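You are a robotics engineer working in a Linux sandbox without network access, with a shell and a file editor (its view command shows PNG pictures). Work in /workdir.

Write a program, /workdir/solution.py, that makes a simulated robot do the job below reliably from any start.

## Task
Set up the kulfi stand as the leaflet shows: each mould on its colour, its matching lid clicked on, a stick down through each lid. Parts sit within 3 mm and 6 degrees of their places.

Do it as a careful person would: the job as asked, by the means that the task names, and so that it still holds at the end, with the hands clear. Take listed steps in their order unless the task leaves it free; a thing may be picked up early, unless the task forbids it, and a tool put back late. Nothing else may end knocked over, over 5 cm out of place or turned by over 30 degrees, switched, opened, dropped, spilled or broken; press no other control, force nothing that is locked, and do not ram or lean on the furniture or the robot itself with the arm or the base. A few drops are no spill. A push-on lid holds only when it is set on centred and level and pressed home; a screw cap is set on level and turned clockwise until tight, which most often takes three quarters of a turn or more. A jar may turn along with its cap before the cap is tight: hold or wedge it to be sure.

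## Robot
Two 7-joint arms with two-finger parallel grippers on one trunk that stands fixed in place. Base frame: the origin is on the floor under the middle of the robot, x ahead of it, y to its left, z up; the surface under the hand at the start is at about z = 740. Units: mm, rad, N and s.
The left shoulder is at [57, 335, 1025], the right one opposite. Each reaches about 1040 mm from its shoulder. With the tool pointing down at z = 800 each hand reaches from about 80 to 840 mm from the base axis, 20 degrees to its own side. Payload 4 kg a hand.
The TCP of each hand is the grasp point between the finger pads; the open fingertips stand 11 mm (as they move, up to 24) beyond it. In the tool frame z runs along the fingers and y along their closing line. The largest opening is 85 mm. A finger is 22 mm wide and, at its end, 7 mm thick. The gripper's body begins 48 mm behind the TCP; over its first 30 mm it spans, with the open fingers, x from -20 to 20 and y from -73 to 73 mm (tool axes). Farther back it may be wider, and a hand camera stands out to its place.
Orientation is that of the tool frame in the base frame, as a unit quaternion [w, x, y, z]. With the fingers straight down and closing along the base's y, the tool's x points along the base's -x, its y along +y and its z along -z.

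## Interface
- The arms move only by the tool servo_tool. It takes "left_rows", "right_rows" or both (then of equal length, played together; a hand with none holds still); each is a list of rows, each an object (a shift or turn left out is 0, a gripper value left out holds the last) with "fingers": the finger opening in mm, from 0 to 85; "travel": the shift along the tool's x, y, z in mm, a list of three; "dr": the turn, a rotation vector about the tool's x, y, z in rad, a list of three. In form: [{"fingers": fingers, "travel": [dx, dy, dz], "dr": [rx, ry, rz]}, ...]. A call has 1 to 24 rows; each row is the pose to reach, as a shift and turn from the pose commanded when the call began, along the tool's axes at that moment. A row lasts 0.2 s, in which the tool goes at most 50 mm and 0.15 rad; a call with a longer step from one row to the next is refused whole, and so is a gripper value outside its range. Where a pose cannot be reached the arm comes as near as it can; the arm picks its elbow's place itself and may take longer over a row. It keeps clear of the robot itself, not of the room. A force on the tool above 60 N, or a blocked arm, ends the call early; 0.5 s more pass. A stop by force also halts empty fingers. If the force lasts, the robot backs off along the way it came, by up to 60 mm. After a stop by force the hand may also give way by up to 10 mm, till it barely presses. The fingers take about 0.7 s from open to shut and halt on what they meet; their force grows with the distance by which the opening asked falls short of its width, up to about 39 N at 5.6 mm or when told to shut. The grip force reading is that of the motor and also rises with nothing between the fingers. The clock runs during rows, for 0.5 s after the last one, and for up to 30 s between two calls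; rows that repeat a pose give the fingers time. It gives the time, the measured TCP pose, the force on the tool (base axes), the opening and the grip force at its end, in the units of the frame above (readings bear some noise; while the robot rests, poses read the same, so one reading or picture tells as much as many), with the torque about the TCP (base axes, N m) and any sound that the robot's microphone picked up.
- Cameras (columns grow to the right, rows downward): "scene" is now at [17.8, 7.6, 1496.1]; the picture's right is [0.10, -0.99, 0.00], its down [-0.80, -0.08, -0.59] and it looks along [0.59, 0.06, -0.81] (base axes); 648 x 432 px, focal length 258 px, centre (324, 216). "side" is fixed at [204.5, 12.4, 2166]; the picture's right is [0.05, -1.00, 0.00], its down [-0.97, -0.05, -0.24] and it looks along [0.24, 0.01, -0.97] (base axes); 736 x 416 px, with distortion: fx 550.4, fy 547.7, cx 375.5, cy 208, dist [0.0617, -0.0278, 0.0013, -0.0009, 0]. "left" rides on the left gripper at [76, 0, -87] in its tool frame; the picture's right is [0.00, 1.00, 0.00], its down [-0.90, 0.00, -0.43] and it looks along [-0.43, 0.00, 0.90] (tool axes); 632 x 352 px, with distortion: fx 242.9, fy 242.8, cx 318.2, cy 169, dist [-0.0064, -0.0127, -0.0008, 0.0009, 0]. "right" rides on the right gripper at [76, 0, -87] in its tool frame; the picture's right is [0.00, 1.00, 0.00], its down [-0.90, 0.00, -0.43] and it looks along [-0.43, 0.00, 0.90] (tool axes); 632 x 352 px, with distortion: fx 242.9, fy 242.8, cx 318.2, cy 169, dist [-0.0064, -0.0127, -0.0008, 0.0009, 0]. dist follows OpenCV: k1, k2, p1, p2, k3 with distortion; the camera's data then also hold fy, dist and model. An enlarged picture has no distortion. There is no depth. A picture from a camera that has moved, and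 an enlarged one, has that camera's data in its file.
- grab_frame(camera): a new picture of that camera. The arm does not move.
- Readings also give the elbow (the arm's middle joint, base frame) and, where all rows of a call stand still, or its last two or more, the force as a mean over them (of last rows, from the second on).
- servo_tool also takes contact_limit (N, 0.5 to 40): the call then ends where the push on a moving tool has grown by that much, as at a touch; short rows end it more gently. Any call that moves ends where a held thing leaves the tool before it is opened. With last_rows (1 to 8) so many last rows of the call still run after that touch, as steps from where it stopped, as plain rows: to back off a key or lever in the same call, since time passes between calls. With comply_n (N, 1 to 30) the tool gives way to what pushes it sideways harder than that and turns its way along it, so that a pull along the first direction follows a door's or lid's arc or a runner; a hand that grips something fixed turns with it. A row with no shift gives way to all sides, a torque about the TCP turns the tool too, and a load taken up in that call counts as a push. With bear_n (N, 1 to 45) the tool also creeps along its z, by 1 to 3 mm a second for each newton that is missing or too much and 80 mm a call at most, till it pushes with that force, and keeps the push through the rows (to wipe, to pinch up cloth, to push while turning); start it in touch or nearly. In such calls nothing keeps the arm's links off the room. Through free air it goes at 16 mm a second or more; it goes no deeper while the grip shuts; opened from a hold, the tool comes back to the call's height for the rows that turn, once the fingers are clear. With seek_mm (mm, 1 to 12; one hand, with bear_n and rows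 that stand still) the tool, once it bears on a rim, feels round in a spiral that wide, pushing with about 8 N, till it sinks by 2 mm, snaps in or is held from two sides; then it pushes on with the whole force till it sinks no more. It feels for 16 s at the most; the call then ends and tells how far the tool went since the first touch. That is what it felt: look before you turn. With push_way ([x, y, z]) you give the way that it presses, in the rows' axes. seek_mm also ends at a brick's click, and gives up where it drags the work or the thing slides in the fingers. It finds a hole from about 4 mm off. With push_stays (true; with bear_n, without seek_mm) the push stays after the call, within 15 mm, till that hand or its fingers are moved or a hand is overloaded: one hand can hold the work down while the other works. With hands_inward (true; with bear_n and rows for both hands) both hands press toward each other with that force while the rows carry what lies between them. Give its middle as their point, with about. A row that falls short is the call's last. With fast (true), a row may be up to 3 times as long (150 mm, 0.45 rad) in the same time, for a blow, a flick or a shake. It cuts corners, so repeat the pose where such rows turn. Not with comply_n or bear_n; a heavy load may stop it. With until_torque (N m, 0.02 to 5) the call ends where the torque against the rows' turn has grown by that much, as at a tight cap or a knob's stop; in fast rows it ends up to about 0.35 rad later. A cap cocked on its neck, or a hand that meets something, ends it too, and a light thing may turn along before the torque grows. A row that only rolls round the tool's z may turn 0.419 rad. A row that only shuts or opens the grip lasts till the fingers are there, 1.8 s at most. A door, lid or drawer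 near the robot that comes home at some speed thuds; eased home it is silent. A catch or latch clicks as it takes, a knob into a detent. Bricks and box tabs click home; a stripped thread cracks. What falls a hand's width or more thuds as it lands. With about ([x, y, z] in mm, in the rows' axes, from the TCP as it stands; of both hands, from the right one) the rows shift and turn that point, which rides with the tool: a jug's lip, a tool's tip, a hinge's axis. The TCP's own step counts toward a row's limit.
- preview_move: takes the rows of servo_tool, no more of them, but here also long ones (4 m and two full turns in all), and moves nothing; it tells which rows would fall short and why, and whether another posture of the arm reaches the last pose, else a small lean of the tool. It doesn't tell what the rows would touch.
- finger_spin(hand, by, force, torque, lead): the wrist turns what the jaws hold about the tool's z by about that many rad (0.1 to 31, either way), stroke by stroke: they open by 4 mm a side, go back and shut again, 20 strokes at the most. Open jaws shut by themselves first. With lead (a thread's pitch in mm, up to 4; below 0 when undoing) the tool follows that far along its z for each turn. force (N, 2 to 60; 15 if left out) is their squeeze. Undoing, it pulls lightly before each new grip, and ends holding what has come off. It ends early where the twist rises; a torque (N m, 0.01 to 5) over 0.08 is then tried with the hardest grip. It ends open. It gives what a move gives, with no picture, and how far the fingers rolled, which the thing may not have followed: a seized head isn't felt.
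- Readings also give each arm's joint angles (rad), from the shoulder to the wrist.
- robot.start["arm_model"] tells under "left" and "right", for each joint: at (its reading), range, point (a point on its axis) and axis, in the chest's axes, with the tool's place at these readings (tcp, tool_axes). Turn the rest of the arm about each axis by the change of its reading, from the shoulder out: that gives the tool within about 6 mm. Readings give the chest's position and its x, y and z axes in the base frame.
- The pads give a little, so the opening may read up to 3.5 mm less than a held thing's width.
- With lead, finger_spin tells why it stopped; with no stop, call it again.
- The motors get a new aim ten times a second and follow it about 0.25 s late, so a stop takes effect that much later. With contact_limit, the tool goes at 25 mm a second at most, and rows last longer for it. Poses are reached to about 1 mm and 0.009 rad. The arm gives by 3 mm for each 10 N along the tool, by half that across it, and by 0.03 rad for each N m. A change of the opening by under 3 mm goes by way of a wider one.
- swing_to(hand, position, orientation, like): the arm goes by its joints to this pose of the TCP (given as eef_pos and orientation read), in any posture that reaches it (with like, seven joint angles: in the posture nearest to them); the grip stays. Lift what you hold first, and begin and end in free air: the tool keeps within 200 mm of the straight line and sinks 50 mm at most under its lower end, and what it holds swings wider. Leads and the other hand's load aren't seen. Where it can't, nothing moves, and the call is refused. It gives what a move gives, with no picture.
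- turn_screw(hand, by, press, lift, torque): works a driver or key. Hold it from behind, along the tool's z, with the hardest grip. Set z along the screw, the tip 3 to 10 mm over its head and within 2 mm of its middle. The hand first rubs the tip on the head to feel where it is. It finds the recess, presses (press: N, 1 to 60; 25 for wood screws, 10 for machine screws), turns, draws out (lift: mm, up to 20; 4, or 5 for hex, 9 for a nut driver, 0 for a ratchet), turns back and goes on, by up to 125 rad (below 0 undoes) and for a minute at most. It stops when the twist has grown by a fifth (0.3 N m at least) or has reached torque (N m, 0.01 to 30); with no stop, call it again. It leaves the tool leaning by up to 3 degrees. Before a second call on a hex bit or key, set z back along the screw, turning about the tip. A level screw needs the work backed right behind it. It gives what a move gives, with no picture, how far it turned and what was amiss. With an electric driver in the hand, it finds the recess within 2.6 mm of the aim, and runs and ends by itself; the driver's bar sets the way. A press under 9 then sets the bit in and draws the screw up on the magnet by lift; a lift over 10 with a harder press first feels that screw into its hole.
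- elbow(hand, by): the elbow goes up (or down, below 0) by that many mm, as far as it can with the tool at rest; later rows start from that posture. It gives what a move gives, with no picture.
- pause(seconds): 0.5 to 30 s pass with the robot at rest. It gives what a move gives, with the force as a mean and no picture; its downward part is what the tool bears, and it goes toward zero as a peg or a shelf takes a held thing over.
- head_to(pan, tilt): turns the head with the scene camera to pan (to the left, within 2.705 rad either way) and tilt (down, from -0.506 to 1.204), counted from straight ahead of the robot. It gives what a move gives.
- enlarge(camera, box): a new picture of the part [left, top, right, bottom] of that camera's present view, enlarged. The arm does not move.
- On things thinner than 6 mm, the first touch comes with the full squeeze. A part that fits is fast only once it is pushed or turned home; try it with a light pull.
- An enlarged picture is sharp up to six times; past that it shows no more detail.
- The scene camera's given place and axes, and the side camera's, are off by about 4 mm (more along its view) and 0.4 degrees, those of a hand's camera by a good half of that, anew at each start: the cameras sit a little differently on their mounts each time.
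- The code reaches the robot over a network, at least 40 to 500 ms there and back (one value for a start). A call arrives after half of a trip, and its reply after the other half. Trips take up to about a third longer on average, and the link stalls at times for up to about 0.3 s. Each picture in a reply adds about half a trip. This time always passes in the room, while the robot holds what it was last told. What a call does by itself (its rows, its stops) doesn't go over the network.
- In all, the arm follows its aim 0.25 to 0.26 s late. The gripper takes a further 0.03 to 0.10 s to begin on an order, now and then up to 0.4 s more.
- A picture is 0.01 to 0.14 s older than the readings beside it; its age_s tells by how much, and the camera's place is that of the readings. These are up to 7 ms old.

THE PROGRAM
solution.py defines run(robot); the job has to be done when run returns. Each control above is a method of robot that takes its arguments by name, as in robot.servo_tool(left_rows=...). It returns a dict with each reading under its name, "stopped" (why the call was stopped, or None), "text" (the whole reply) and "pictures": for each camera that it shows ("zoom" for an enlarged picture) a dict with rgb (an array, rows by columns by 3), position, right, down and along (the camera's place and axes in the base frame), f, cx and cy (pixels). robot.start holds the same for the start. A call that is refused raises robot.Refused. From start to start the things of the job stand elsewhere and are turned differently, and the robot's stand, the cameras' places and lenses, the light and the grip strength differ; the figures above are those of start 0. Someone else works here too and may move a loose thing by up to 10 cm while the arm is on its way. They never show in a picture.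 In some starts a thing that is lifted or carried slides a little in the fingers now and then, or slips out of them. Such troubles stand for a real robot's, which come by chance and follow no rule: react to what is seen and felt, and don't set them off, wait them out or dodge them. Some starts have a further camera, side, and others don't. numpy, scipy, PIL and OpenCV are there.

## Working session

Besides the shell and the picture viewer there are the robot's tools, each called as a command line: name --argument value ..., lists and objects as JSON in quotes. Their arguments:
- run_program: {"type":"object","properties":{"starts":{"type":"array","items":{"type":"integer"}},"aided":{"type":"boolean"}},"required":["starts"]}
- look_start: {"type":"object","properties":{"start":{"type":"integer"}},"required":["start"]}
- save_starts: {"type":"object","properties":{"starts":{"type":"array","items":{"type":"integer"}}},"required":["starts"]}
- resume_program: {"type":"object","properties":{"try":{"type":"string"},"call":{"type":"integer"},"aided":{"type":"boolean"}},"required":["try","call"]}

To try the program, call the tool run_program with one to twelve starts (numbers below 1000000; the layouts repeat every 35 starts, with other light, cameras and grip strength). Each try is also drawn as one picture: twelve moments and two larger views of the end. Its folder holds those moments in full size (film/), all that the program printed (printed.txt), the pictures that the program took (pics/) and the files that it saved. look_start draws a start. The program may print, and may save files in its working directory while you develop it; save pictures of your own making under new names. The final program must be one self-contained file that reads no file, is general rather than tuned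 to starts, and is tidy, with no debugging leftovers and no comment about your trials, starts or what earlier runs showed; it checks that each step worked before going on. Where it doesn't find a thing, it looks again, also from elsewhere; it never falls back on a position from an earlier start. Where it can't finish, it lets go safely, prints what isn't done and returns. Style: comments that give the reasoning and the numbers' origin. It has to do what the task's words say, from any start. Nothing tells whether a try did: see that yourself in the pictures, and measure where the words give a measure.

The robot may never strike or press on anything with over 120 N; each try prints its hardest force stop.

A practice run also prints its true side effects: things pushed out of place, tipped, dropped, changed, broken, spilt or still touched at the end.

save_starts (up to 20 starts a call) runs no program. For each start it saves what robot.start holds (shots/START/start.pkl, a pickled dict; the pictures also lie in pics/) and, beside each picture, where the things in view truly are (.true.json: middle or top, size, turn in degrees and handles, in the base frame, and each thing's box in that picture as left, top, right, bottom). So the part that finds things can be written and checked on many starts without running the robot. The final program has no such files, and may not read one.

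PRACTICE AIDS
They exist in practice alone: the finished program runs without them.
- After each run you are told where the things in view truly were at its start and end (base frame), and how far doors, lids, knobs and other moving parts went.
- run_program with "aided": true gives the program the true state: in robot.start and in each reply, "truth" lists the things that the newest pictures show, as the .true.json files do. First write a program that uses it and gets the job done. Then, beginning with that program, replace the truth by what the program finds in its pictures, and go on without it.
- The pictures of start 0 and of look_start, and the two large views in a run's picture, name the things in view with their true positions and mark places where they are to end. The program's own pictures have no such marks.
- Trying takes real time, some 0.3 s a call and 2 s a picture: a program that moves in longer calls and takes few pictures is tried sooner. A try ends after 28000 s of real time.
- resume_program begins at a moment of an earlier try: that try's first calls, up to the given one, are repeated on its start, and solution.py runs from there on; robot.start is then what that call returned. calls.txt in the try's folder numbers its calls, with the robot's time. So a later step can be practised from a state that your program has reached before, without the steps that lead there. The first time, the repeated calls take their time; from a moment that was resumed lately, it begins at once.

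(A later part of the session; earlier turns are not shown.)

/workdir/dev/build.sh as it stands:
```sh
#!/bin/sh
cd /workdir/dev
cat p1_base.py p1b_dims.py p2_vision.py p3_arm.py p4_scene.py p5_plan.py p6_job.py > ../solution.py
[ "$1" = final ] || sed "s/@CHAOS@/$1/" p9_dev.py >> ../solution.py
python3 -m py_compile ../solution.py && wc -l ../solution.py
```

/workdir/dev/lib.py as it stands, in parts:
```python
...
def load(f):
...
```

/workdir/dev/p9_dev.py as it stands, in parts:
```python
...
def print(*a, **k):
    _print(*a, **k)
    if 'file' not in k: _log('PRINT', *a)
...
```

run_program --starts '[28,29,30,31,32,33,34]'

```text
start 28: the program ran to its end; ended at 772 s after 488 calls; force stops 0; side effects: none; picture: runs/028_start28/film.png
truly, at the start (base frame, mm): kulfi stand middle [508.0, 44.0, 775.0], turned 26.0 degrees; white mould holder middle [616.0, 374.0, 754.0], turned 12.0 degrees; orange kulfi mould middle [438.0, -112.0, 782.0], turned 67.0 degrees; bamboo stick middle [524.0, 255.0, 817.0], turned -78.0 degrees; green kulfi mould middle [552.0, -348.0, 782.0], turned 178.0 degrees; bamboo stick middle [599.0, 271.0, 817.0], turned -78.0 degrees; pink kulfi mould middle [551.0, -150.0, 792.0], turned -74.0 degrees; bamboo stick middle [673.0, 286.0, 817.0], turned -78.0 degrees; blue kulfi mould middle [806.0, -203.0, 783.0], turned -167.0 degrees; bamboo stick middle [747.0, 302.0, 817.0], turned -78.0 degrees; orange mould lid middle [416.0, -220.0, 750.0], turned -171.0 degrees; green mould lid middle [598.0, -227.0, 760.0], turned 27.0 degrees; pink mould lid middle [699.0, -344.0, 750.0], turned -39.0 degrees; blue mould lid middle [508.0, -306.0, 760.0], turned 109.0 degrees; kulfi parts board middle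 [611.0, -220.0, 749.0], turned -76.0 degrees; kulfi parts board middle [625.0, 330.0, 759.0], turned -78.0 degrees
truly, at the end (base frame, mm): kulfi stand middle [508.0, 44.0, 775.0], turned 26.0 degrees; white mould holder middle [509.0, 45.0, 801.0], turned 25.0 degrees; orange kulfi mould middle [424.0, 4.0, 793.0], turned 63.0 degrees; bamboo stick middle [425.0, 4.0, 822.0], turned -80.0 degrees; green kulfi mould middle [480.0, 31.0, 793.0], turned -164.0 degrees; bamboo stick middle [481.0, 32.0, 822.0], turned -64.0 degrees; pink kulfi mould middle [536.0, 58.0, 793.0], turned -76.0 degrees; bamboo stick middle [535.0, 59.0, 822.0], turned -73.0 degrees; blue kulfi mould middle [593.0, 84.0, 793.0], turned 17.0 degrees; bamboo stick middle [593.0, 84.0, 822.0], turned -67.0 degrees; orange mould lid middle [424.0, 4.0, 838.0], turned -174.0 degrees; green mould lid middle [481.0, 31.0, 838.0], turned 88.0 degrees; pink mould lid middle [536.0, 58.0, 838.0], turned -16.0 degrees; blue mould lid middle [593.0, 84.0, 838.0], turned 106.0 degrees
The blue mould has been moved.
The kulfi stand is set up.

start 29: the program ran to its end; ended at 647 s after 492 calls; force stops 0; side effects: none; picture: runs/028_start29/film.png
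truly, at the start (base frame, mm): kulfi stand middle [455.0, 42.0, 775.0], turned -15.0 degrees; white mould holder middle [616.0, 316.0, 754.0], turned 11.0 degrees; orange kulfi mould middle [424.0, -406.0, 782.0], turned -104.0 degrees; bamboo stick middle [524.0, 199.0, 817.0], turned -79.0 degrees; green kulfi mould middle [654.0, -314.0, 792.0], turned 90.0 degrees; bamboo stick middle [598.0, 214.0, 817.0], turned -79.0 degrees; pink kulfi mould middle [665.0, 80.0, 783.0], turned -125.0 degrees; bamboo stick middle [673.0, 229.0, 817.0], turned -79.0 degrees; blue kulfi mould middle [701.0, -434.0, 783.0], turned 146.0 degrees; bamboo stick middle [747.0, 244.0, 817.0], turned -79.0 degrees; orange mould lid middle [425.0, -109.0, 750.0], turned -13.0 degrees; green mould lid middle [622.0, -422.0, 750.0], turned 155.0 degrees; pink mould lid middle [512.0, -198.0, 750.0], turned -165.0 degrees; blue mould lid middle [425.0, -222.0, 750.0], turned -13.0 degrees; kulfi parts board middle [625.0, 272.0, 759.0], turned -79.0 degrees; kulfi parts board middle [615.0, -303.0, 749.0], turned -81.0 degrees
truly, at the end (base frame, mm): kulfi stand middle [455.0, 42.0, 775.0], turned -15.0 degrees; white mould holder middle [454.0, 41.0, 801.0], turned -15.0 degrees; orange kulfi mould middle [363.0, 66.0, 793.0], turned -99.0 degrees; bamboo stick middle [364.0, 66.0, 822.0], turned -75.0 degrees; green kulfi mould middle [423.0, 50.0, 793.0], turned 89.0 degrees; bamboo stick middle [424.0, 49.0, 822.0], turned -80.0 degrees; pink kulfi mould middle [483.0, 34.0, 793.0], turned -136.0 degrees; bamboo stick middle [483.0, 33.0, 823.0], turned -82.0 degrees; blue kulfi mould middle [544.0, 17.0, 793.0], turned 116.0 degrees; bamboo stick middle [544.0, 18.0, 822.0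], turned -82.0 degrees; orange mould lid middle [363.0, 66.0, 838.0], turned -21.0 degrees; green mould lid middle [423.0, 50.0, 838.0], turned -164.0 degrees; pink mould lid middle [483.0, 34.0, 838.0], turned -129.0 degrees; blue mould lid middle [544.0, 17.0, 838.0], turned -12.0 degrees
The kulfi stand is set up.

start 30: the program ran to its end; ended at 633 s after 460 calls; force stops 0; side effects: none; picture: runs/028_start30/film.png
truly, at the start (base frame, mm): kulfi stand middle [625.0, 0.0, 775.0], turned -90.0 degrees; white mould holder middle [654.0, 318.0, 754.0], turned 13.0 degrees; orange kulfi mould middle [482.0, -112.0, 782.0], turned 159.0 degrees; bamboo stick middle [564.0, 198.0, 817.0], turned -77.0 degrees; green kulfi mould middle [455.0, -180.0, 782.0], turned 174.0 degrees; bamboo stick middle [638.0, 215.0, 817.0], turned -77.0 degrees; pink kulfi mould middle [866.0, -278.0, 782.0], turned 98.0 degrees; bamboo stick middle [712.0, 232.0, 817.0], turned -77.0 degrees; blue kulfi mould middle [510.0, 33.0, 783.0], turned 177.0 degrees; bamboo stick middle [786.0, 248.0, 817.0], turned -77.0 degrees; orange mould lid middle [768.0, -397.0, 750.0], turned 167.0 degrees; green mould lid middle [590.0, -374.0, 760.0], turned 108.0 degrees; pink mould lid middle [475.0, -382.0, 750.0], turned 98.0 degrees; blue mould lid middle [712.0, -306.0, 760.0], turned -78.0 degrees; kulfi parts board middle [664.0, 274.0, 759.0], turned -77.0 degrees; kulfi parts board middle [665.0, -270.0, 749.0], turned -78.0 degrees
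truly, at the end (base frame, mm): kulfi stand middle [625.0, 0.0, 775.0], turned -90.0 degrees; white mould holder middle [625.0, -1.0, 801.0], turned 90.0 degrees; orange kulfi mould middle [624.0, 92.0, 793.0], turned 162.0 degrees; bamboo stick middle [625.0, 92.0, 822.0], turned -82.0 degrees; green kulfi mould middle [625.0, 30.0, 793.0], turned 163.0 degrees; bamboo stick middle [626.0, 30.0, 822.0], turned -138.0 degrees; pink kulfi mould middle [625.0, -32.0, 793.0], turned 138.0 degrees; bamboo stick middle [626.0, -32.0, 823.0], turned -137.0 degrees; blue kulfi mould middle [625.0, -92.0, 794.0], turned -179.0 degrees; bamboo stick middle [625.0, -93.0, 823.0], turned -85.0 degrees; orange mould lid middle [624.0, 92.0, 838.0], turned -106.0 degrees; green mould lid middle [625.0, 30.0, 838.0], turned 99.0 degrees; pink mould lid middle [625.0, -32.0, 838.0], turned 154.0 degrees; blue mould lid middle [625.0, -92.0, 838.0], turned -33.0 degrees
The kulfi stand is set up.

start 31: the program ran to its end; ended at 639 s after 408 calls; force stops 0; side effects: none; picture: runs/028_start31/film.png
truly, at the start (base frame, mm): kulfi stand middle [575.0, 50.0, 775.0], turned -90.0 degrees; white mould holder middle [615.0, 370.0, 754.0], turned 11.0 degrees; orange kulfi mould middle [594.0, -378.0, 782.0], turned 161.0 degrees; bamboo stick middle [521.0, 254.0, 817.0], turned -79.0 degrees; green kulfi mould middle [604.0, -313.0, 792.0], turned 169.0 degrees; bamboo stick middle [596.0, 268.0, 817.0], turned -79.0 degrees; pink kulfi mould middle [738.0, -368.0, 782.0], turned -7.0 degrees; bamboo stick middle [671.0, 282.0, 817.0], turned -79.0 degrees; blue kulfi mould middle [819.0, -217.0, 782.0], turned 79.0 degrees; bamboo stick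 middle [745.0, 297.0, 817.0], turned -79.0 degrees; orange mould lid middle [425.0, -135.0, 750.0], turned -159.0 degrees; green mould lid middle [687.0, -226.0, 760.0], turned -32.0 degrees; pink mould lid middle [473.0, -359.0, 757.0], turned 151.0 degrees; blue mould lid middle [698.0, 33.0, 750.0], turned 114.0 degrees; kulfi parts board middle [623.0, 326.0, 759.0], turned -79.0 degrees; kulfi parts board middle [616.0, -251.0, 749.0], turned -80.0 degrees
truly, at the end (base frame, mm): kulfi stand middle [575.0, 50.0, 775.0], turned -90.0 degrees; white mould holder middle [575.0, 50.0, 801.0], turned 90.0 degrees; orange kulfi mould middle [574.0, 143.0, 793.0], turned -131.0 degrees; bamboo stick middle [575.0, 143.0, 822.0], turned -82.0 degrees; green kulfi mould middle [574.0, 81.0, 793.0], turned 176.0 degrees; bamboo stick middle [573.0, 82.0, 822.0], turned -141.0 degrees; pink kulfi mould middle [575.0, 18.0, 793.0], turned -1.0 degrees; bamboo stick middle [576.0, 19.0, 823.0], turned -76.0 degrees; blue kulfi mould middle [575.0, -43.0, 793.0], turned 82.0 degrees; bamboo stick middle [575.0, -42.0, 822.0], turned -27.0 degrees; orange mould lid middle [574.0, 143.0, 838.0], turned 151.0 degrees; green mould lid middle [574.0, 81.0, 838.0], turned -40.0 degrees; pink mould lid middle [575.0, 18.0, 838.0], turned -136.0 degrees; blue mould lid middle [575.0, -43.0, 838.0], turned 106.0 degrees
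The kulfi stand is set up.

start 32: the program ran to its end; ended at 676 s after 405 calls; force stops 0; side effects: none; picture: runs/028_start32/film.png
truly, at the start (base frame, mm): kulfi stand middle [522.0, 85.0, 775.0], turned 161.0 degrees; white mould holder middle [605.0, 364.0, 754.0], turned 12.0 degrees; orange kulfi mould middle [611.0, -114.0, 782.0], turned -102.0 degrees; bamboo stick middle [514.0, 246.0, 817.0], turned -78.0 degrees; green kulfi mould middle [452.0, -182.0, 792.0], turned -161.0 degrees; bamboo stick middle [588.0, 261.0, 817.0], turned -78.0 degrees; pink kulfi mould middle [422.0, -104.0, 783.0], turned 157.0 degrees; bamboo stick middle [662.0, 277.0, 817.0], turned -78.0 degrees; blue kulfi mould middle [523.0, -112.0, 783.0], turned -167.0 degrees; bamboo stick middle [736.0, 293.0, 817.0], turned -78.0 degrees; orange mould lid middle [766.0, -332.0, 750.0], turned -135.0 degrees; green mould lid middle [508.0, -372.0, 750.0], turned 169.0 degrees; pink mould lid middle [447.0, -276.0, 756.0], turned 130.0 degrees; blue mould lid middle [660.0, -286.0, 760.0], turned 51.0 degrees; kulfi parts board middle [615.0, -220.0, 749.0], turned -78.0 degrees; kulfi parts board middle [614.0, 320.0, 759.0], turned -78.0 degrees
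truly, at the end (base frame, mm): kulfi stand middle [522.0, 85.0, 775.0], turned 161.0 degrees; white mould holder middle [522.0, 84.0, 801.0], turned -19.0 degrees; orange kulfi mould middle [609.0, 53.0, 793.0], turned -177.0 degrees; bamboo stick middle [609.0, 53.0, 822.0], turned -81.0 degrees; green kulfi mould middle [551.0, 74.0, 793.0], turned 158.0 degrees; bamboo stick middle [551.0, 73.0, 822.0], turned -79.0 degrees; pink kulfi mould middle [492.0, 95.0, 793.0], turned 157.0 degrees; bamboo stick middle [491.0, 95.0, 822.0], turned -81.0 degrees; blue kulfi mould middle [433.0, 115.0, 793.0], turned 150.0 degrees; bamboo stick middle [434.0, 114.0, 822.0], turned -73.0 degrees; orange mould lid middle [609.0, 53.0, 838.0], turned -95.0 degrees; green mould lid middle [551.0, 74.0, 838.0], turned -174.0 degrees; pink mould lid middle [492.0, 95.0, 838.0], turned 131.0 degrees; blue mould lid middle [433.0, 115.0, 838.0], turned 53.0 degrees
The kulfi stand is set up.

start 33: the program ran to its end; ended at 838 s after 622 calls; force stops 0; side effects: none; picture: runs/028_start33/film.png
truly, at the start (base frame, mm): kulfi stand middle [566.0, -2.0, 775.0], turned -5.0 degrees; white mould holder middle [618.0, 272.0, 754.0], turned 13.0 degrees; orange kulfi mould middle [722.0, -162.0, 782.0], turned 17.0 degrees; bamboo stick middle [528.0, 153.0, 817.0], turned -77.0 degrees; green kulfi mould middle [508.0, -361.0, 792.0], turned 122.0 degrees; bamboo stick middle [602.0, 169.0, 817.0], turned -77.0 degrees; pink kulfi mould middle [753.0, -387.0, 792.0], turned -112.0 degrees; bamboo stick middle [676.0, 186.0, 817.0], turned -77.0 degrees; blue kulfi mould middle [413.0, -196.0, 783.0], turned -102.0 degrees; bamboo stick middle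 [750.0, 203.0, 817.0], turned -77.0 degrees; orange mould lid middle [623.0, -479.0, 750.0], turned -166.0 degrees; green mould lid middle [731.0, -474.0, 750.0], turned -169.0 degrees; pink mould lid middle [454.0, -497.0, 750.0], turned 172.0 degrees; blue mould lid middle [644.0, -394.0, 760.0], turned -80.0 degrees; kulfi parts board middle [599.0, -356.0, 749.0], turned -80.0 degrees; kulfi parts board middle [628.0, 229.0, 759.0], turned -77.0 degrees
truly, at the end (base frame, mm): kulfi stand middle [566.0, -2.0, 775.0], turned -5.0 degrees; white mould holder middle [566.0, -2.0, 801.0], turned -4.0 degrees; orange kulfi mould middle [474.0, 6.0, 793.0], turned 21.0 degrees; bamboo stick middle [473.0, 6.0, 822.0], turned -79.0 degrees; green kulfi mould middle [535.0, 0.0, 793.0], turned 121.0 degrees; bamboo stick middle [536.0, 0.0, 823.0], turned -91.0 degrees; pink kulfi mould middle [596.0, -4.0, 793.0], turned -109.0 degrees; bamboo stick middle [596.0, -4.0, 823.0], turned 160.0 degrees; blue kulfi mould middle [659.0, -9.0, 793.0], turned -94.0 degrees; bamboo stick middle [659.0, -9.0, 823.0], turned -88.0 degrees; orange mould lid middle [474.0, 6.0, 838.0], turned -117.0 degrees; green mould lid middle [535.0, 0.0, 838.0], turned -151.0 degrees; pink mould lid middle [596.0, -4.0, 838.0], turned 147.0 degrees; blue mould lid middle [659.0, -9.0, 838.0], turned -91.0 degrees
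The left arm was stopped: stopped in row 5 (left hand): the held thing left the tool; the commanded pose is now the measured one.
The right arm was stopped: stopped in row 15 (right hand): the held thing left the tool; the commanded pose is now the measured one.
The left arm was stopped: stopped in row 2 (left hand): the held thing left the tool; the commanded pose is now the measured one.
The stick for the pink mould has slipped out.
The left arm was stopped: stopped in row 1 (left hand): the held thing left the tool; the commanded pose is now the measured one.
The kulfi stand is set up.

start 34: the program ran to its end; ended at 755 s after 484 calls; force stops 0; side effects: none; picture: runs/028_start34/film.png
truly, at the start (base frame, mm): kulfi stand middle [577.0, 112.0, 775.0], turned -178.0 degrees; white mould holder middle [626.0, 376.0, 754.0], turned 11.0 degrees; orange kulfi mould middle [700.0, -69.0, 782.0], turned -102.0 degrees; bamboo stick middle [532.0, 260.0, 817.0], turned -79.0 degrees; green kulfi mould middle [405.0, -142.0, 782.0], turned -71.0 degrees; bamboo stick middle [606.0, 274.0, 817.0], turned -79.0 degrees; pink kulfi mould middle [501.0, -157.0, 792.0], turned -155.0 degrees; bamboo stick middle [681.0, 288.0, 817.0], turned -79.0 degrees; blue kulfi mould middle [823.0, -249.0, 783.0], turned 143.0 degrees; bamboo stick middle [756.0, 302.0, 817.0], turned -79.0 degrees; orange mould lid middle [477.0, -368.0, 750.0], turned 50.0 degrees; green mould lid middle [722.0, -333.0, 750.0], turned 114.0 degrees; pink mould lid middle [631.0, -263.0, 760.0], turned -163.0 degrees; blue mould lid middle [500.0, -9.0, 750.0], turned -75.0 degrees; kulfi parts board middle [634.0, 332.0, 759.0], turned -79.0 degrees; kulfi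 parts board middle [615.0, -220.0, 749.0], turned -78.0 degrees
truly, at the end (base frame, mm): kulfi stand middle [577.0, 112.0, 775.0], turned -178.0 degrees; white mould holder middle [576.0, 112.0, 801.0], turned 2.0 degrees; orange kulfi mould middle [669.0, 115.0, 793.0], turned -99.0 degrees; bamboo stick middle [670.0, 116.0, 822.0], turned -81.0 degrees; green kulfi mould middle [607.0, 113.0, 793.0], turned -75.0 degrees; bamboo stick middle [607.0, 114.0, 822.0], turned -78.0 degrees; pink kulfi mould middle [546.0, 112.0, 793.0], turned -119.0 degrees; bamboo stick middle [547.0, 112.0, 822.0], turned -83.0 degrees; blue kulfi mould middle [483.0, 108.0, 793.0], turned 144.0 degrees; bamboo stick middle [483.0, 109.0, 822.0], turned -75.0 degrees; orange mould lid middle [669.0, 115.0, 838.0], turned 82.0 degrees; green mould lid middle [607.0, 113.0, 838.0], turned 152.0 degrees; pink mould lid middle [546.0, 112.0, 838.0], turned -162.0 degrees; blue mould lid middle [483.0, 108.0, 838.0], turned -42.0 degrees
The right arm was stopped: stopped in row 11 (right hand): the held thing left the tool; the commanded pose is now the measured one.
The kulfi stand is set up.
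```

```bash
cd /workdir/dev && cat > err_final.py <<'EOF'
import numpy as np
# stand x,y,turn | holder x,y,turn | moulds (o,g,p,b) | sticks | lids, as reported at the end of each try
D={
20:((525,103,178),(525,103,-3),[(618,100),(555,102),(494,105),(433,107)],[(617,100),(555,102),(495,104),(433,108)],[(618,100),(555,102),(494,105),(433,107)]),
21:((625,100,-90),(625,101,90),[(624,193),(626,131),(625,69),(625,7)],[(623,194),(625,131),(626,69),(626,7)],[(624,193),(626,131),(625,69),(625,7)]),
22:((625,100,-90),(625,99,90),[(625,192),(625,131),(625,70),(626,7)],[(624,191),(625,132),(625,70),(626,8)],[(625,192),(625,131),(625,70),(626,7)]),
23:((575,50,-90),(575,49,90),[(574,142),(575,80),(574,19),(575,-43)],[(573,142),(575,79),(574,20),(575,-43)],[(574,142),(575,80),(574,19),(575,-43)]),
24:((503,-48,144),(503,-47,-36),[(578,-102),(528,-65),(477,-29),(426,7)],[(577,-102),(527,-65),(477,-29),(425,7)],[(578,-102),(528,-65),(477,-29),(426,7)]),
25:((625,-100,-90),(625,-100,-90),[(625,-8),(625,-69),(625,-131),(624,-193)],[(625,-7),(624,-69),(625,-131),(624,-192)],[(625,-8),(625,-69),(625,-131),(624,-193)]),
26:((459,76,-6),(459,76,-6),[(366,85),(427,79),(489,73),(552,67)],[(366,84),(427,79),(489,73),(553,67)],[(366,85),(427,79),(489,73),(552,67)]),
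27:((490,146,-163),(489,146,17),[(579,174),(520,156),(459,137),(401,118)],[(579,173),(520,155),(459,138),(401,118)],[(579,174),(520,156),(459,137),(401,118)]),
28:((508,44,26),(509,45,25),[(424,4),(480,31),(536,58),(593,84)],[(425,4),(481,32),(535,59),(593,84)],[(424,4),(481,31),(536,58),(593,84)]),
29:((455,42,-15),(454,41,-15),[(363,66),(423,50),(483,34),(544,17)],[(364,66),(424,49),(483,33),(544,18)],[(363,66),(423,50),(483,34),(544,17)]),
30:((625,0,-90),(625,-1,90),[(624,92),(625,30),(625,-32),(625,-92)],[(625,92),(626,30),(626,-32),(625,-93)],[(624,92),(625,30),(625,-32),(625,-92)]),
31:((575,50,-90),(575,50,90),[(574,143),(574,81),(575,18),(575,-43)],[(575,143),(573,82),(576,19),(575,-42)],[(574,143),(574,81),(575,18),(575,-43)]),
32:((522,85,161),(522,84,-19),[(609,53),(551,74),(492,95),(433,115)],[(609,53),(551,73),(491,95),(434,114)],[(609,53),(551,74),(492,95),(433,115)]),
33:((566,-2,-5),(566,-2,-4),[(474,6),(535,0),(596,-4),(659,-9)],[(473,6),(536,0),(596,-4),(659,-9)],[(474,6),(535,0),(596,-4),(659,-9)]),
34:((577,112,-178),(576,112,2),[(669,115),(607,113),(546,112),(483,108)],[(670,116),(607,114),(547,112),(483,109)],[(669,115),(607,113),(546,112),(483,108)]),
}
for k,(s,h,m,st,l) in D.items():
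    a=np.radians(s[2]); seats=np.array(s[:2])+np.outer([-93,-31,31,93],[np.cos(a),np.sin(a)])
    e=lambda p:np.linalg.norm(np.array(p)-seats,axis=1).max()
    print(k,"holder %.1f mm %d deg"%(np.hypot(h[0]-s[0],h[1]-s[1]),(h[2]-s[2]+90)%180-90),"moulds %.1f sticks %.1f lids %.1f"%(e(m),e(st),e(l)))
EOF
python3 err_final.py; cat p1b_dims.py; cmp ../solution.py ../runs/028_start34/solution.py && echo same
```

```text
20 holder 0.0 mm -1 deg moulds 1.2 sticks 2.0 lids 1.2
21 holder 1.0 mm 0 deg moulds 1.0 sticks 2.2 lids 1.0
22 holder 1.0 mm 0 deg moulds 1.0 sticks 2.2 lids 1.0
23 holder 1.0 mm 0 deg moulds 1.4 sticks 2.2 lids 1.4
24 holder 1.0 mm 0 deg moulds 1.8 sticks 2.8 lids 1.8
25 holder 0.0 mm 0 deg moulds 1.0 sticks 1.4 lids 1.0
26 holder 0.0 mm 0 deg moulds 1.2 sticks 1.8 lids 1.2
27 holder 1.0 mm 0 deg moulds 1.4 sticks 1.7 lids 1.4
28 holder 1.4 mm -1 deg moulds 1.6 sticks 1.8 lids 1.6
29 holder 1.4 mm 0 deg moulds 2.2 sticks 2.2 lids 2.2
30 holder 1.0 mm 0 deg moulds 1.4 sticks 1.4 lids 1.4
31 holder 0.0 mm 0 deg moulds 1.0 sticks 2.2 lids 1.0
32 holder 1.0 mm 0 deg moulds 2.0 sticks 2.0 lids 2.0
33 holder 0.0 mm 1 deg moulds 1.2 sticks 1.2 lids 1.2
34 holder 1.0 mm 0 deg moulds 1.3 sticks 1.5 lids 1.3
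# ---------------------------------------------------------------------------
# The set's dimensions (mm), measured in calibrated close-ups. Lengths and
# widths of plates (_L, _W) are halves, counted from the middle.
# ---------------------------------------------------------------------------

TABLE = 740.0   # its height, as the task gives it
TABLE_X, TABLE_Y = (200.0, 1030.0), (-760.0, 760.0)   # where things are looked for
COLOURS = ("orange", "green", "pink", "blue")   # in their order along the stand
SEATS = (-93.0, -31.0, 31.0, 93.0)
STAND_L, STAND_W, STAND_T = 148.0, 45.0, 10.7
STRIPE_L, STRIPE_W = 43.0, 19.75
RING_R, RING_H = 19.0, 4.0
POST_X, POST_R, POST_H, PIN_R, PIN_TOP = 133.0, 8.0, 46.3, 3.5, 60.3
HOLDER_L, HOLDER_W, HOLDER_T = 146.0, 28.0, 4.0
HOLE_R, PIN_HOLE_R = 20.35, 4.6
MOULD_H, MOULD_R, MOULD_FOOT_R, MOULD_MOUTH_R, MOULD_CONE_H = 85.0, 21.4, 11.85, 19.65, 74.2
MOULD_SLOPE = np.arctan((MOULD_R - MOULD_FOOT_R) / MOULD_CONE_H)
LID_R, LID_H, LID_MOUTH_R, LID_DEPTH, LID_HOLE_R = 25.13, 12.0, 23.1, 9.0, 3.8
COLLAR_R, COLLAR_MOUTH_R, COLLAR_TOP = 7.5, 5.75, 21.0
LID_SEAT = 76.5      # of a clicked lid's lower rim above the mould's foot
STICK_R, STICK_LENGTH = 3.0, 135.0
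STICK_SEAT = 4.3     # of a stick's tip above the mould's foot
BOARD_W, BOARD_L, BOARD_T = 90.0, 155.0, 10.0
BOARD_ROW = (-114.0, -38.0, 38.0, 114.0)   # sockets for sticks on one board, rings on the other
SOCKET_X, SOCKET_R, SOCKET_H = 51.5, 11.0, 28.0
BOARD_RING_X, BOARD_RING_R, BOARD_RING_H = -50.5, 21.0, 8.0
LEAFLET_W, LEAFLET_H, LEAFLET_BACK = 210.0, 265.0, 130.0
same
```

View /workdir/runs/028_start33/film.png

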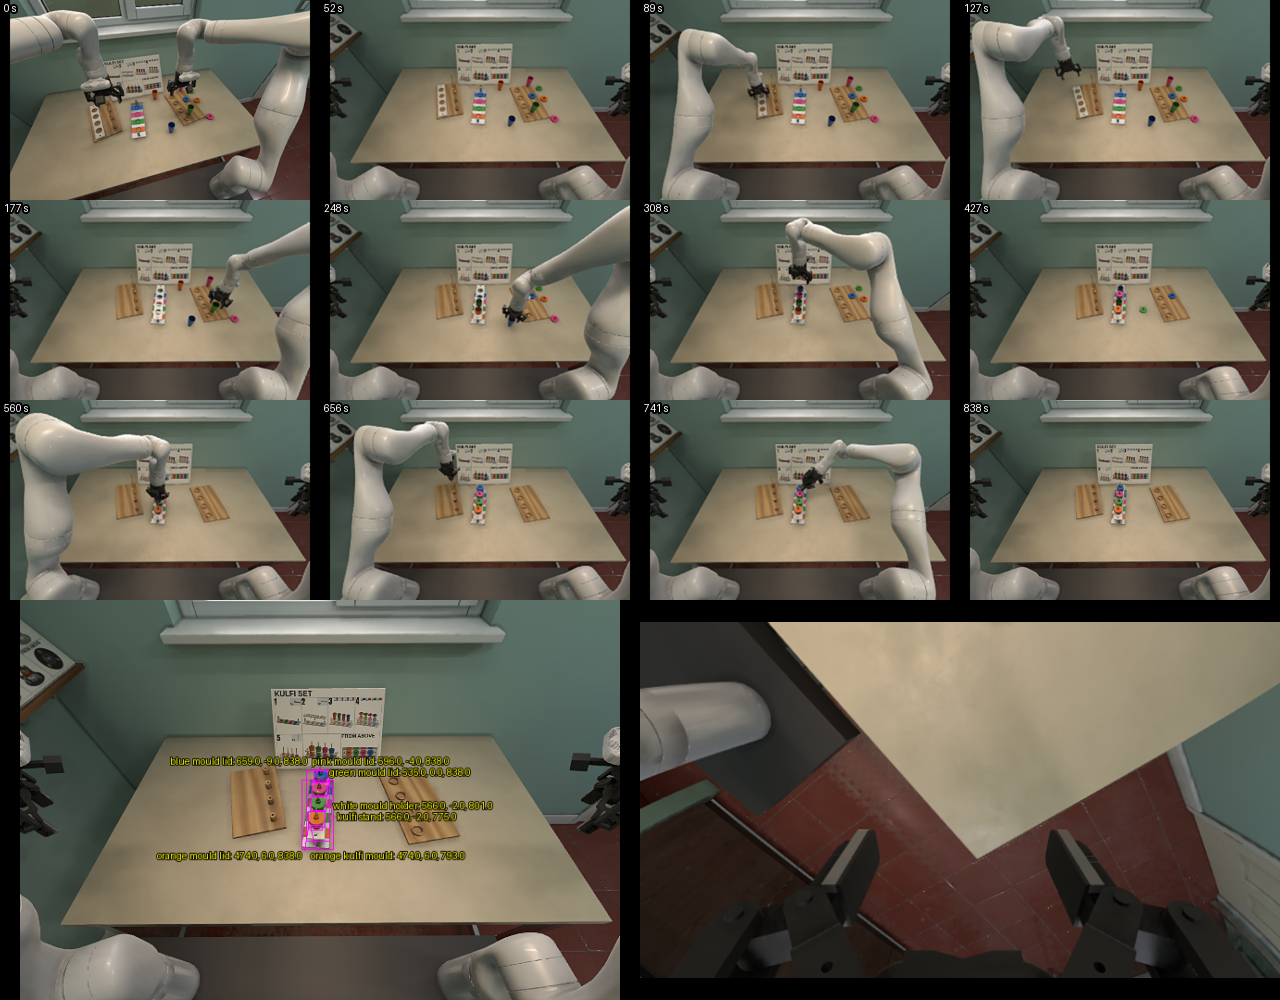

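```bash
cd /workdir && ls shots | head -3; f=$(ls shots/*/pics/*.true.json | head -1); python3 -c "
import json,sys
d=json.load(open('$f')); print(json.dumps(d)[:900])"; grep -n "def is_home" -A22 dev/p4_scene.py; grep -n "def offset" -A10 dev/p4_scene.py; grep -n "def home" -A12 dev/p4_scene.py; grep -n "WELL_MM\b.*=\|OFF_MM.*=" dev/p*.py | head; ls runs/027_start24/pics | tail -8; tail -5 runs/027_start24/calls.txt | cut -c1-200
```

```text
0
1
10
{"time_s": 0.0, "things": [{"name": "kulfi stand", "centre": [451.0, 3.0, 775.0], "size": [296.0, 90.0, 71.0], "yaw": 174.0, "tilt": 0, "foot_top_z": [740.0, 811.0], "box": [4, -50, 133, 165]}, {"name": "white mould holder", "centre": [624.0, 367.0, 754.0], "size": [292.0, 56.0, 8.0], "yaw": 12.0, "tilt": 0, "foot_top_z": [750.0, 758.0], "box": [310, 66, 378, 251]}, {"name": "orange kulfi mould", "centre": [713.0, 51.0, 782.0], "size": [44.0, 44.0, 85.0], "yaw": 173.0, "tilt": 0, "foot_top_z": [740.0, 825.0], "box": [111, 209, 168, 262]}, {"name": "bamboo stick", "centre": [532.0, 249.0, 817.0], "size": [6.0, 6.0, 135.0], "yaw": -78.0, "tilt": 0, "foot_top_z": [750.0, 885.0], "box": [230, 113, 264, 148]}, {"name": "green kulfi mould", "centre": [645.0, -367.0, 782.0], "size": [44.0, 44.0, 85.0], "yaw": 161.0, "tilt": 0, "foot_top_z": [740.0, 825.0]}, {"name": "bamboo stick", "centre": [6
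159:    def is_home(self, part, mm=OFF_MM):
160-        spin = abs(np.sin(part.pose.yaw - self.stand.pose.yaw)) if part is self.holder else 0
161-        return np.linalg.norm(self.offset(part)) < mm and max(part.pose.tilt, spin) < OFF_RAD
162-
163-    def blocks(self, but=(), tops=(0, np.inf)):
164-        """Of all things but these, the blocks whose tops are within that range of heights."""
165-        return [block for thing in self.things if thing not in but for block in thing.blocks()
166-                if tops[0] <= block[:, 2].max() < tops[1]]
167-
168-    def relief(self, but=()):
169-        return relief_of(tuple((thing.shape, thing.pose) for thing in self.things if thing.pose and thing not in but))
170-
171-    def is_roofed(self, part):
172-        """Whether a part lies under something, so that it can't be lifted."""
173-        return part.body[:, 2].max() < LOW and self.relief([part]).lift(part.pose(part.shape.core), 0) > POST_H
174-
175-    def ground(self, point, margin=0.0):
176-        """Height of the table or board under a point, or within the margin of it."""
177-        on_board = any((abs(board.pose.inverse()(point)[:2]) < [BOARD_W + margin, BOARD_L + margin]).all()
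178-                       for board in self.boards if board.pose)
179-        return TABLE + BOARD_T * on_board
180-
181-    @property
153:    def offset(self, part):
154-        off = part.middle - self.home(part)(part.shape.middle)
155-        if part in self.sticks and -5 < off[2] < 0:
156-            off[2] = 0   # the mould's floor lets it no lower; its pale top only seems to end early
157-        return off
158-
159-    def is_home(self, part, mm=OFF_MM):
160-        spin = abs(np.sin(part.pose.yaw - self.stand.pose.yaw)) if part is self.holder else 0
161-        return np.linalg.norm(self.offset(part)) < mm and max(part.pose.tilt, spin) < OFF_RAD
162-
163-    def blocks(self, but=(), tops=(0, np.inf)):
150:    def home(self, part):
151-        return self.stand.pose * part.seat
152-
153-    def offset(self, part):
154-        off = part.middle - self.home(part)(part.shape.middle)
155-        if part in self.sticks and -5 < off[2] < 0:
156-            off[2] = 0   # the mould's floor lets it no lower; its pale top only seems to end early
157-        return off
158-
159-    def is_home(self, part, mm=OFF_MM):
160-        spin = abs(np.sin(part.pose.yaw - self.stand.pose.yaw)) if part is self.holder else 0
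161-        return np.linalg.norm(self.offset(part)) < mm and max(part.pose.tilt, spin) < OFF_RAD
162-
dev/p4_scene.py:7:OFF_MM, OFF_RAD = 3.0, np.radians(6)   # what the task allows
dev/p4_scene.py:8:WELL_MM = 2.2                          # that, less the error of measuring
487_zoom.json
487_zoom.png
496_zoom.json
496_zoom.png
501_zoom.json
501_zoom.png
505_zoom.json
505_zoom.png
457 719.6 s servo_tool
458 720.7 s servo_tool
459 720.9 s enlarge
460 723.6 s pause
461 727.9 s servo_tool
```

```bash
cd /workdir/dev && cat >> err_final.py <<'EOF'
M,S,R=[],[],[]
for k,(s,h,m,st,l) in D.items():
    a=np.radians(s[2]); seats=np.array(s[:2])+np.outer([-93,-31,31,93],[np.cos(a),np.sin(a)])
    M+=list(np.array(m)-seats); S+=list(np.array(st)-seats); R+=list(np.array(st)-np.array(l))
for n,v in (("mould",M),("stick",S),("stick-lid",R)):
    v=np.array(v); r2=(v**2).sum(1).mean()
    print(n,"mean",v.mean(0).round(2),"rms",np.sqrt(r2).round(2),"less rounding",np.sqrt(r2-(0.33+ (0.06 if n!="stick-lid" else 0))).round(2))
EOF
python3 err_final.py | tail -3
cp ../solution.py final_028.py
cat > ../solution.py <<'EOF'
def run(robot):
    seen = {}
    for reply in (robot.start, robot.grab_frame(camera="scene"), robot.enlarge(camera="scene", box=[220, 100, 430, 270])):
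        for t in reply.get("truth") or []:
            seen[(t["name"], tuple(t["centre"]))] = t
    for (name, centre), t in sorted(seen.items()):
        print(name, centre, "tilt", t.get("tilt"), "z", t.get("foot_top_z"))
EOF
tail -1 ../runs/027_start24/calls.txt; tail -1 ../runs/028_start29/calls.txt
```

```text
mould mean [-0.38 -0.03] rms 1.08 less rounding 0.88
stick mean [-0.32  0.07] rms 1.38 less rounding 1.24
stick-lid mean [0.05 0.1 ] rms 0.97 less rounding 0.79
461 727.9 s servo_tool
492 646.6 s servo_tool
```

resume_program --try "027_start24" --call 459 --aided true

```text
start 24: the program ran to its end; ended at 722 s after 2 calls; force stops 0; side effects: none; picture: runs/029_start24/film.png
truly, at the start (base frame, mm): kulfi stand middle [503.0, -48.0, 775.0], turned 144.0 degrees; white mould holder middle [668.0, 272.0, 754.0], turned 13.0 degrees; orange kulfi mould middle [710.0, -325.0, 792.0], turned -57.0 degrees; bamboo stick middle [578.0, 152.0, 817.0], turned -77.0 degrees; green kulfi mould middle [638.0, -354.0, 792.0], turned 67.0 degrees; bamboo stick middle [652.0, 169.0, 817.0], turned -77.0 degrees; pink kulfi mould middle [729.0, -211.0, 792.0], turned 97.0 degrees; bamboo stick middle [726.0, 186.0, 817.0], turned -77.0 degrees; blue kulfi mould middle [520.0, -397.0, 792.0], turned 99.0 degrees; bamboo stick middle [800.0, 203.0, 817.0], turned -77.0 degrees; orange mould lid middle [731.0, -444.0, 750.0], turned -94.0 degrees; green mould lid middle [803.0, -330.0, 759.0], turned -162.0 degrees; pink mould lid middle [431.0, -369.0, 750.0], turned -32.0 degrees; blue mould lid middle [593.0, -462.0, 750.0], turned 42.0 degrees; kulfi parts board middle [636.0, -320.0, 749.0], turned -76.0 degrees
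truly, at the end (base frame, mm): kulfi stand middle [503.0, -48.0, 775.0], turned 144.0 degrees; white mould holder middle [503.0, -47.0, 801.0], turned -36.0 degrees; orange kulfi mould middle [578.0, -102.0, 793.0], turned -53.0 degrees; bamboo stick middle [577.0, -102.0, 822.0], turned -78.0 degrees; green kulfi mould middle [528.0, -65.0, 793.0], turned 73.0 degrees; bamboo stick middle [527.0, -65.0, 822.0], turned -73.0 degrees; pink kulfi mould middle [477.0, -29.0, 793.0], turned 83.0 degrees; bamboo stick middle [477.0, -29.0, 822.0], turned -76.0 degrees; blue kulfi mould middle [426.0, 7.0, 793.0], turned 100.0 degrees; bamboo stick middle [425.0, 7.0, 822.0], turned -79.0 degrees; orange mould lid middle [578.0, -102.0, 838.0], turned -48.0 degrees; green mould lid middle [528.0, -65.0, 838.0], turned 147.0 degrees; pink mould lid middle [477.0, -29.0, 838.0], turned -30.0 degrees; blue mould lid middle [426.0, 7.0, 838.0], turned 47.0 degrees; kulfi parts board middle [636.0, -320.0, 749.0], turned -76.0 degrees; kulfi leaflet middle [926.0, -39.0, 873.0], turned -89.0 degrees
bamboo stick (425.0, 7.0, 822.0) tilt 0 z [755.0, 890.0]
bamboo stick (477.0, -29.0, 822.0) tilt 0 z [755.0, 890.0]
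bamboo stick (527.0, -65.0, 822.0) tilt 0 z [755.0, 890.0]
bamboo stick (577.0, -102.0, 822.0) tilt 0 z [755.0, 890.0]
blue kulfi mould (426.0, 7.0, 793.0) tilt 0 z [751.0, 836.0]
blue mould lid (426.0, 7.0, 838.0) tilt 0 z [827.0, 848.0]
green kulfi mould (528.0, -65.0, 793.0) tilt 0 z [751.0, 836.0]
green mould lid (528.0, -65.0, 838.0) tilt 0 z [827.0, 848.0]
kulfi leaflet (926.0, -39.0, 873.0) tilt 0 z [740.0, 1005.0]
kulfi parts board (636.0, -320.0, 749.0) tilt 0 z [740.0, 758.0]
kulfi stand (503.0, -48.0, 775.0) tilt 0 z [740.0, 811.0]
orange kulfi mould (578.0, -102.0, 793.0) tilt 0 z [751.0, 836.0]
orange mould lid (578.0, -102.0, 838.0) tilt 0 z [827.0, 848.0]
pink kulfi mould (477.0, -29.0, 793.0) tilt 0 z [751.0, 836.0]
pink mould lid (477.0, -29.0, 838.0) tilt 0 z [827.0, 848.0]
white mould holder (503.0, -47.0, 801.0) tilt 0 z [797.0, 805.0]
```

```bash
cd /workdir/dev && ./build.sh final && cmp ../solution.py final_028.py && cmp ../solution.py ../runs/028_start34/solution.py && echo restored && grep -n -i -E "open\(|pickle|np\.load|imwrite|\.save|truth|debug|trial|start [0-9]|run [0-9]|earlier|TODO|chaos|log\(" ../solution.py; grep -n "^import\|^from" ../solution.py; grep -n "print(" ../solution.py; sed -n 1,45p ../solution.py
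```

```text
2415 ../solution.py
restored
154:    """log(R/G) and log(G/B): the same in light and shade; a colour cast only shifts them."""
155:    log = np.log(np.asarray(rgb, np.float32) + 4)   # a few times the grain, so that black stays neutral
2095:        """Looks over the whole set, since later steps may have upset earlier ones.
2307:        todo = next((todo for todo in ([part for part in step if not part.done] for step in scene.steps) if todo), [])
2316:        return min((part for part in todo if part.tries < TRIES and part.misses < 2), key=difficulty, default=None)
11:import itertools
12:from functools import lru_cache
14:import cv2
15:import numpy as np
16:from scipy import ndimage
17:from scipy.spatial import ConvexHull
18:from scipy.spatial.transform import Rotation
2405:    print(f"{text[0].upper()}{text[1:]}.")
2415:    print(f"Not done: {', '.join(job.undone())}." if job.undone() else "The kulfi stand is set up.")
"""Sets up the kulfi stand in the leaflet's order: holder, moulds, lids, sticks.

Every thing is known by its shape. The scene camera finds the things roughly. The hand cameras, once
calibrated on the stand's stripes, fit their outlines to about half a millimetre. For each part a grip is
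planned that clears its neighbours, both where it is and where it goes. It is measured again in the fingers,
together with its seat, and lowered until it is felt to touch; a lid is pressed until its click is heard.
Each step ends with a look at its result, and any trouble with a fresh look at the whole table.

Units are mm, rad and N; places are in the robot's base frame.
"""
import itertools
from functools import lru_cache

import cv2
import numpy as np
from scipy import ndimage
from scipy.spatial import ConvexHull
from scipy.spatial.transform import Rotation

UP = np.array([0.0, 0.0, 1.0])
TAU = 2 * np.pi


class Trouble(Exception):
    """A step did not work out; the caller looks at the table afresh."""


# ---------------------------------------------------------------------------
# Poses
# ---------------------------------------------------------------------------

def unit(v):
    v = np.asarray(v, float)
    return v / np.maximum(np.linalg.norm(v, axis=-1, keepdims=True), 1e-12)


def turn(rotvec):
    return Rotation.from_rotvec(rotvec).as_matrix()


def rotvec_of(R):
    return Rotation.from_matrix(R).as_rotvec()


def swing(a, b):
```

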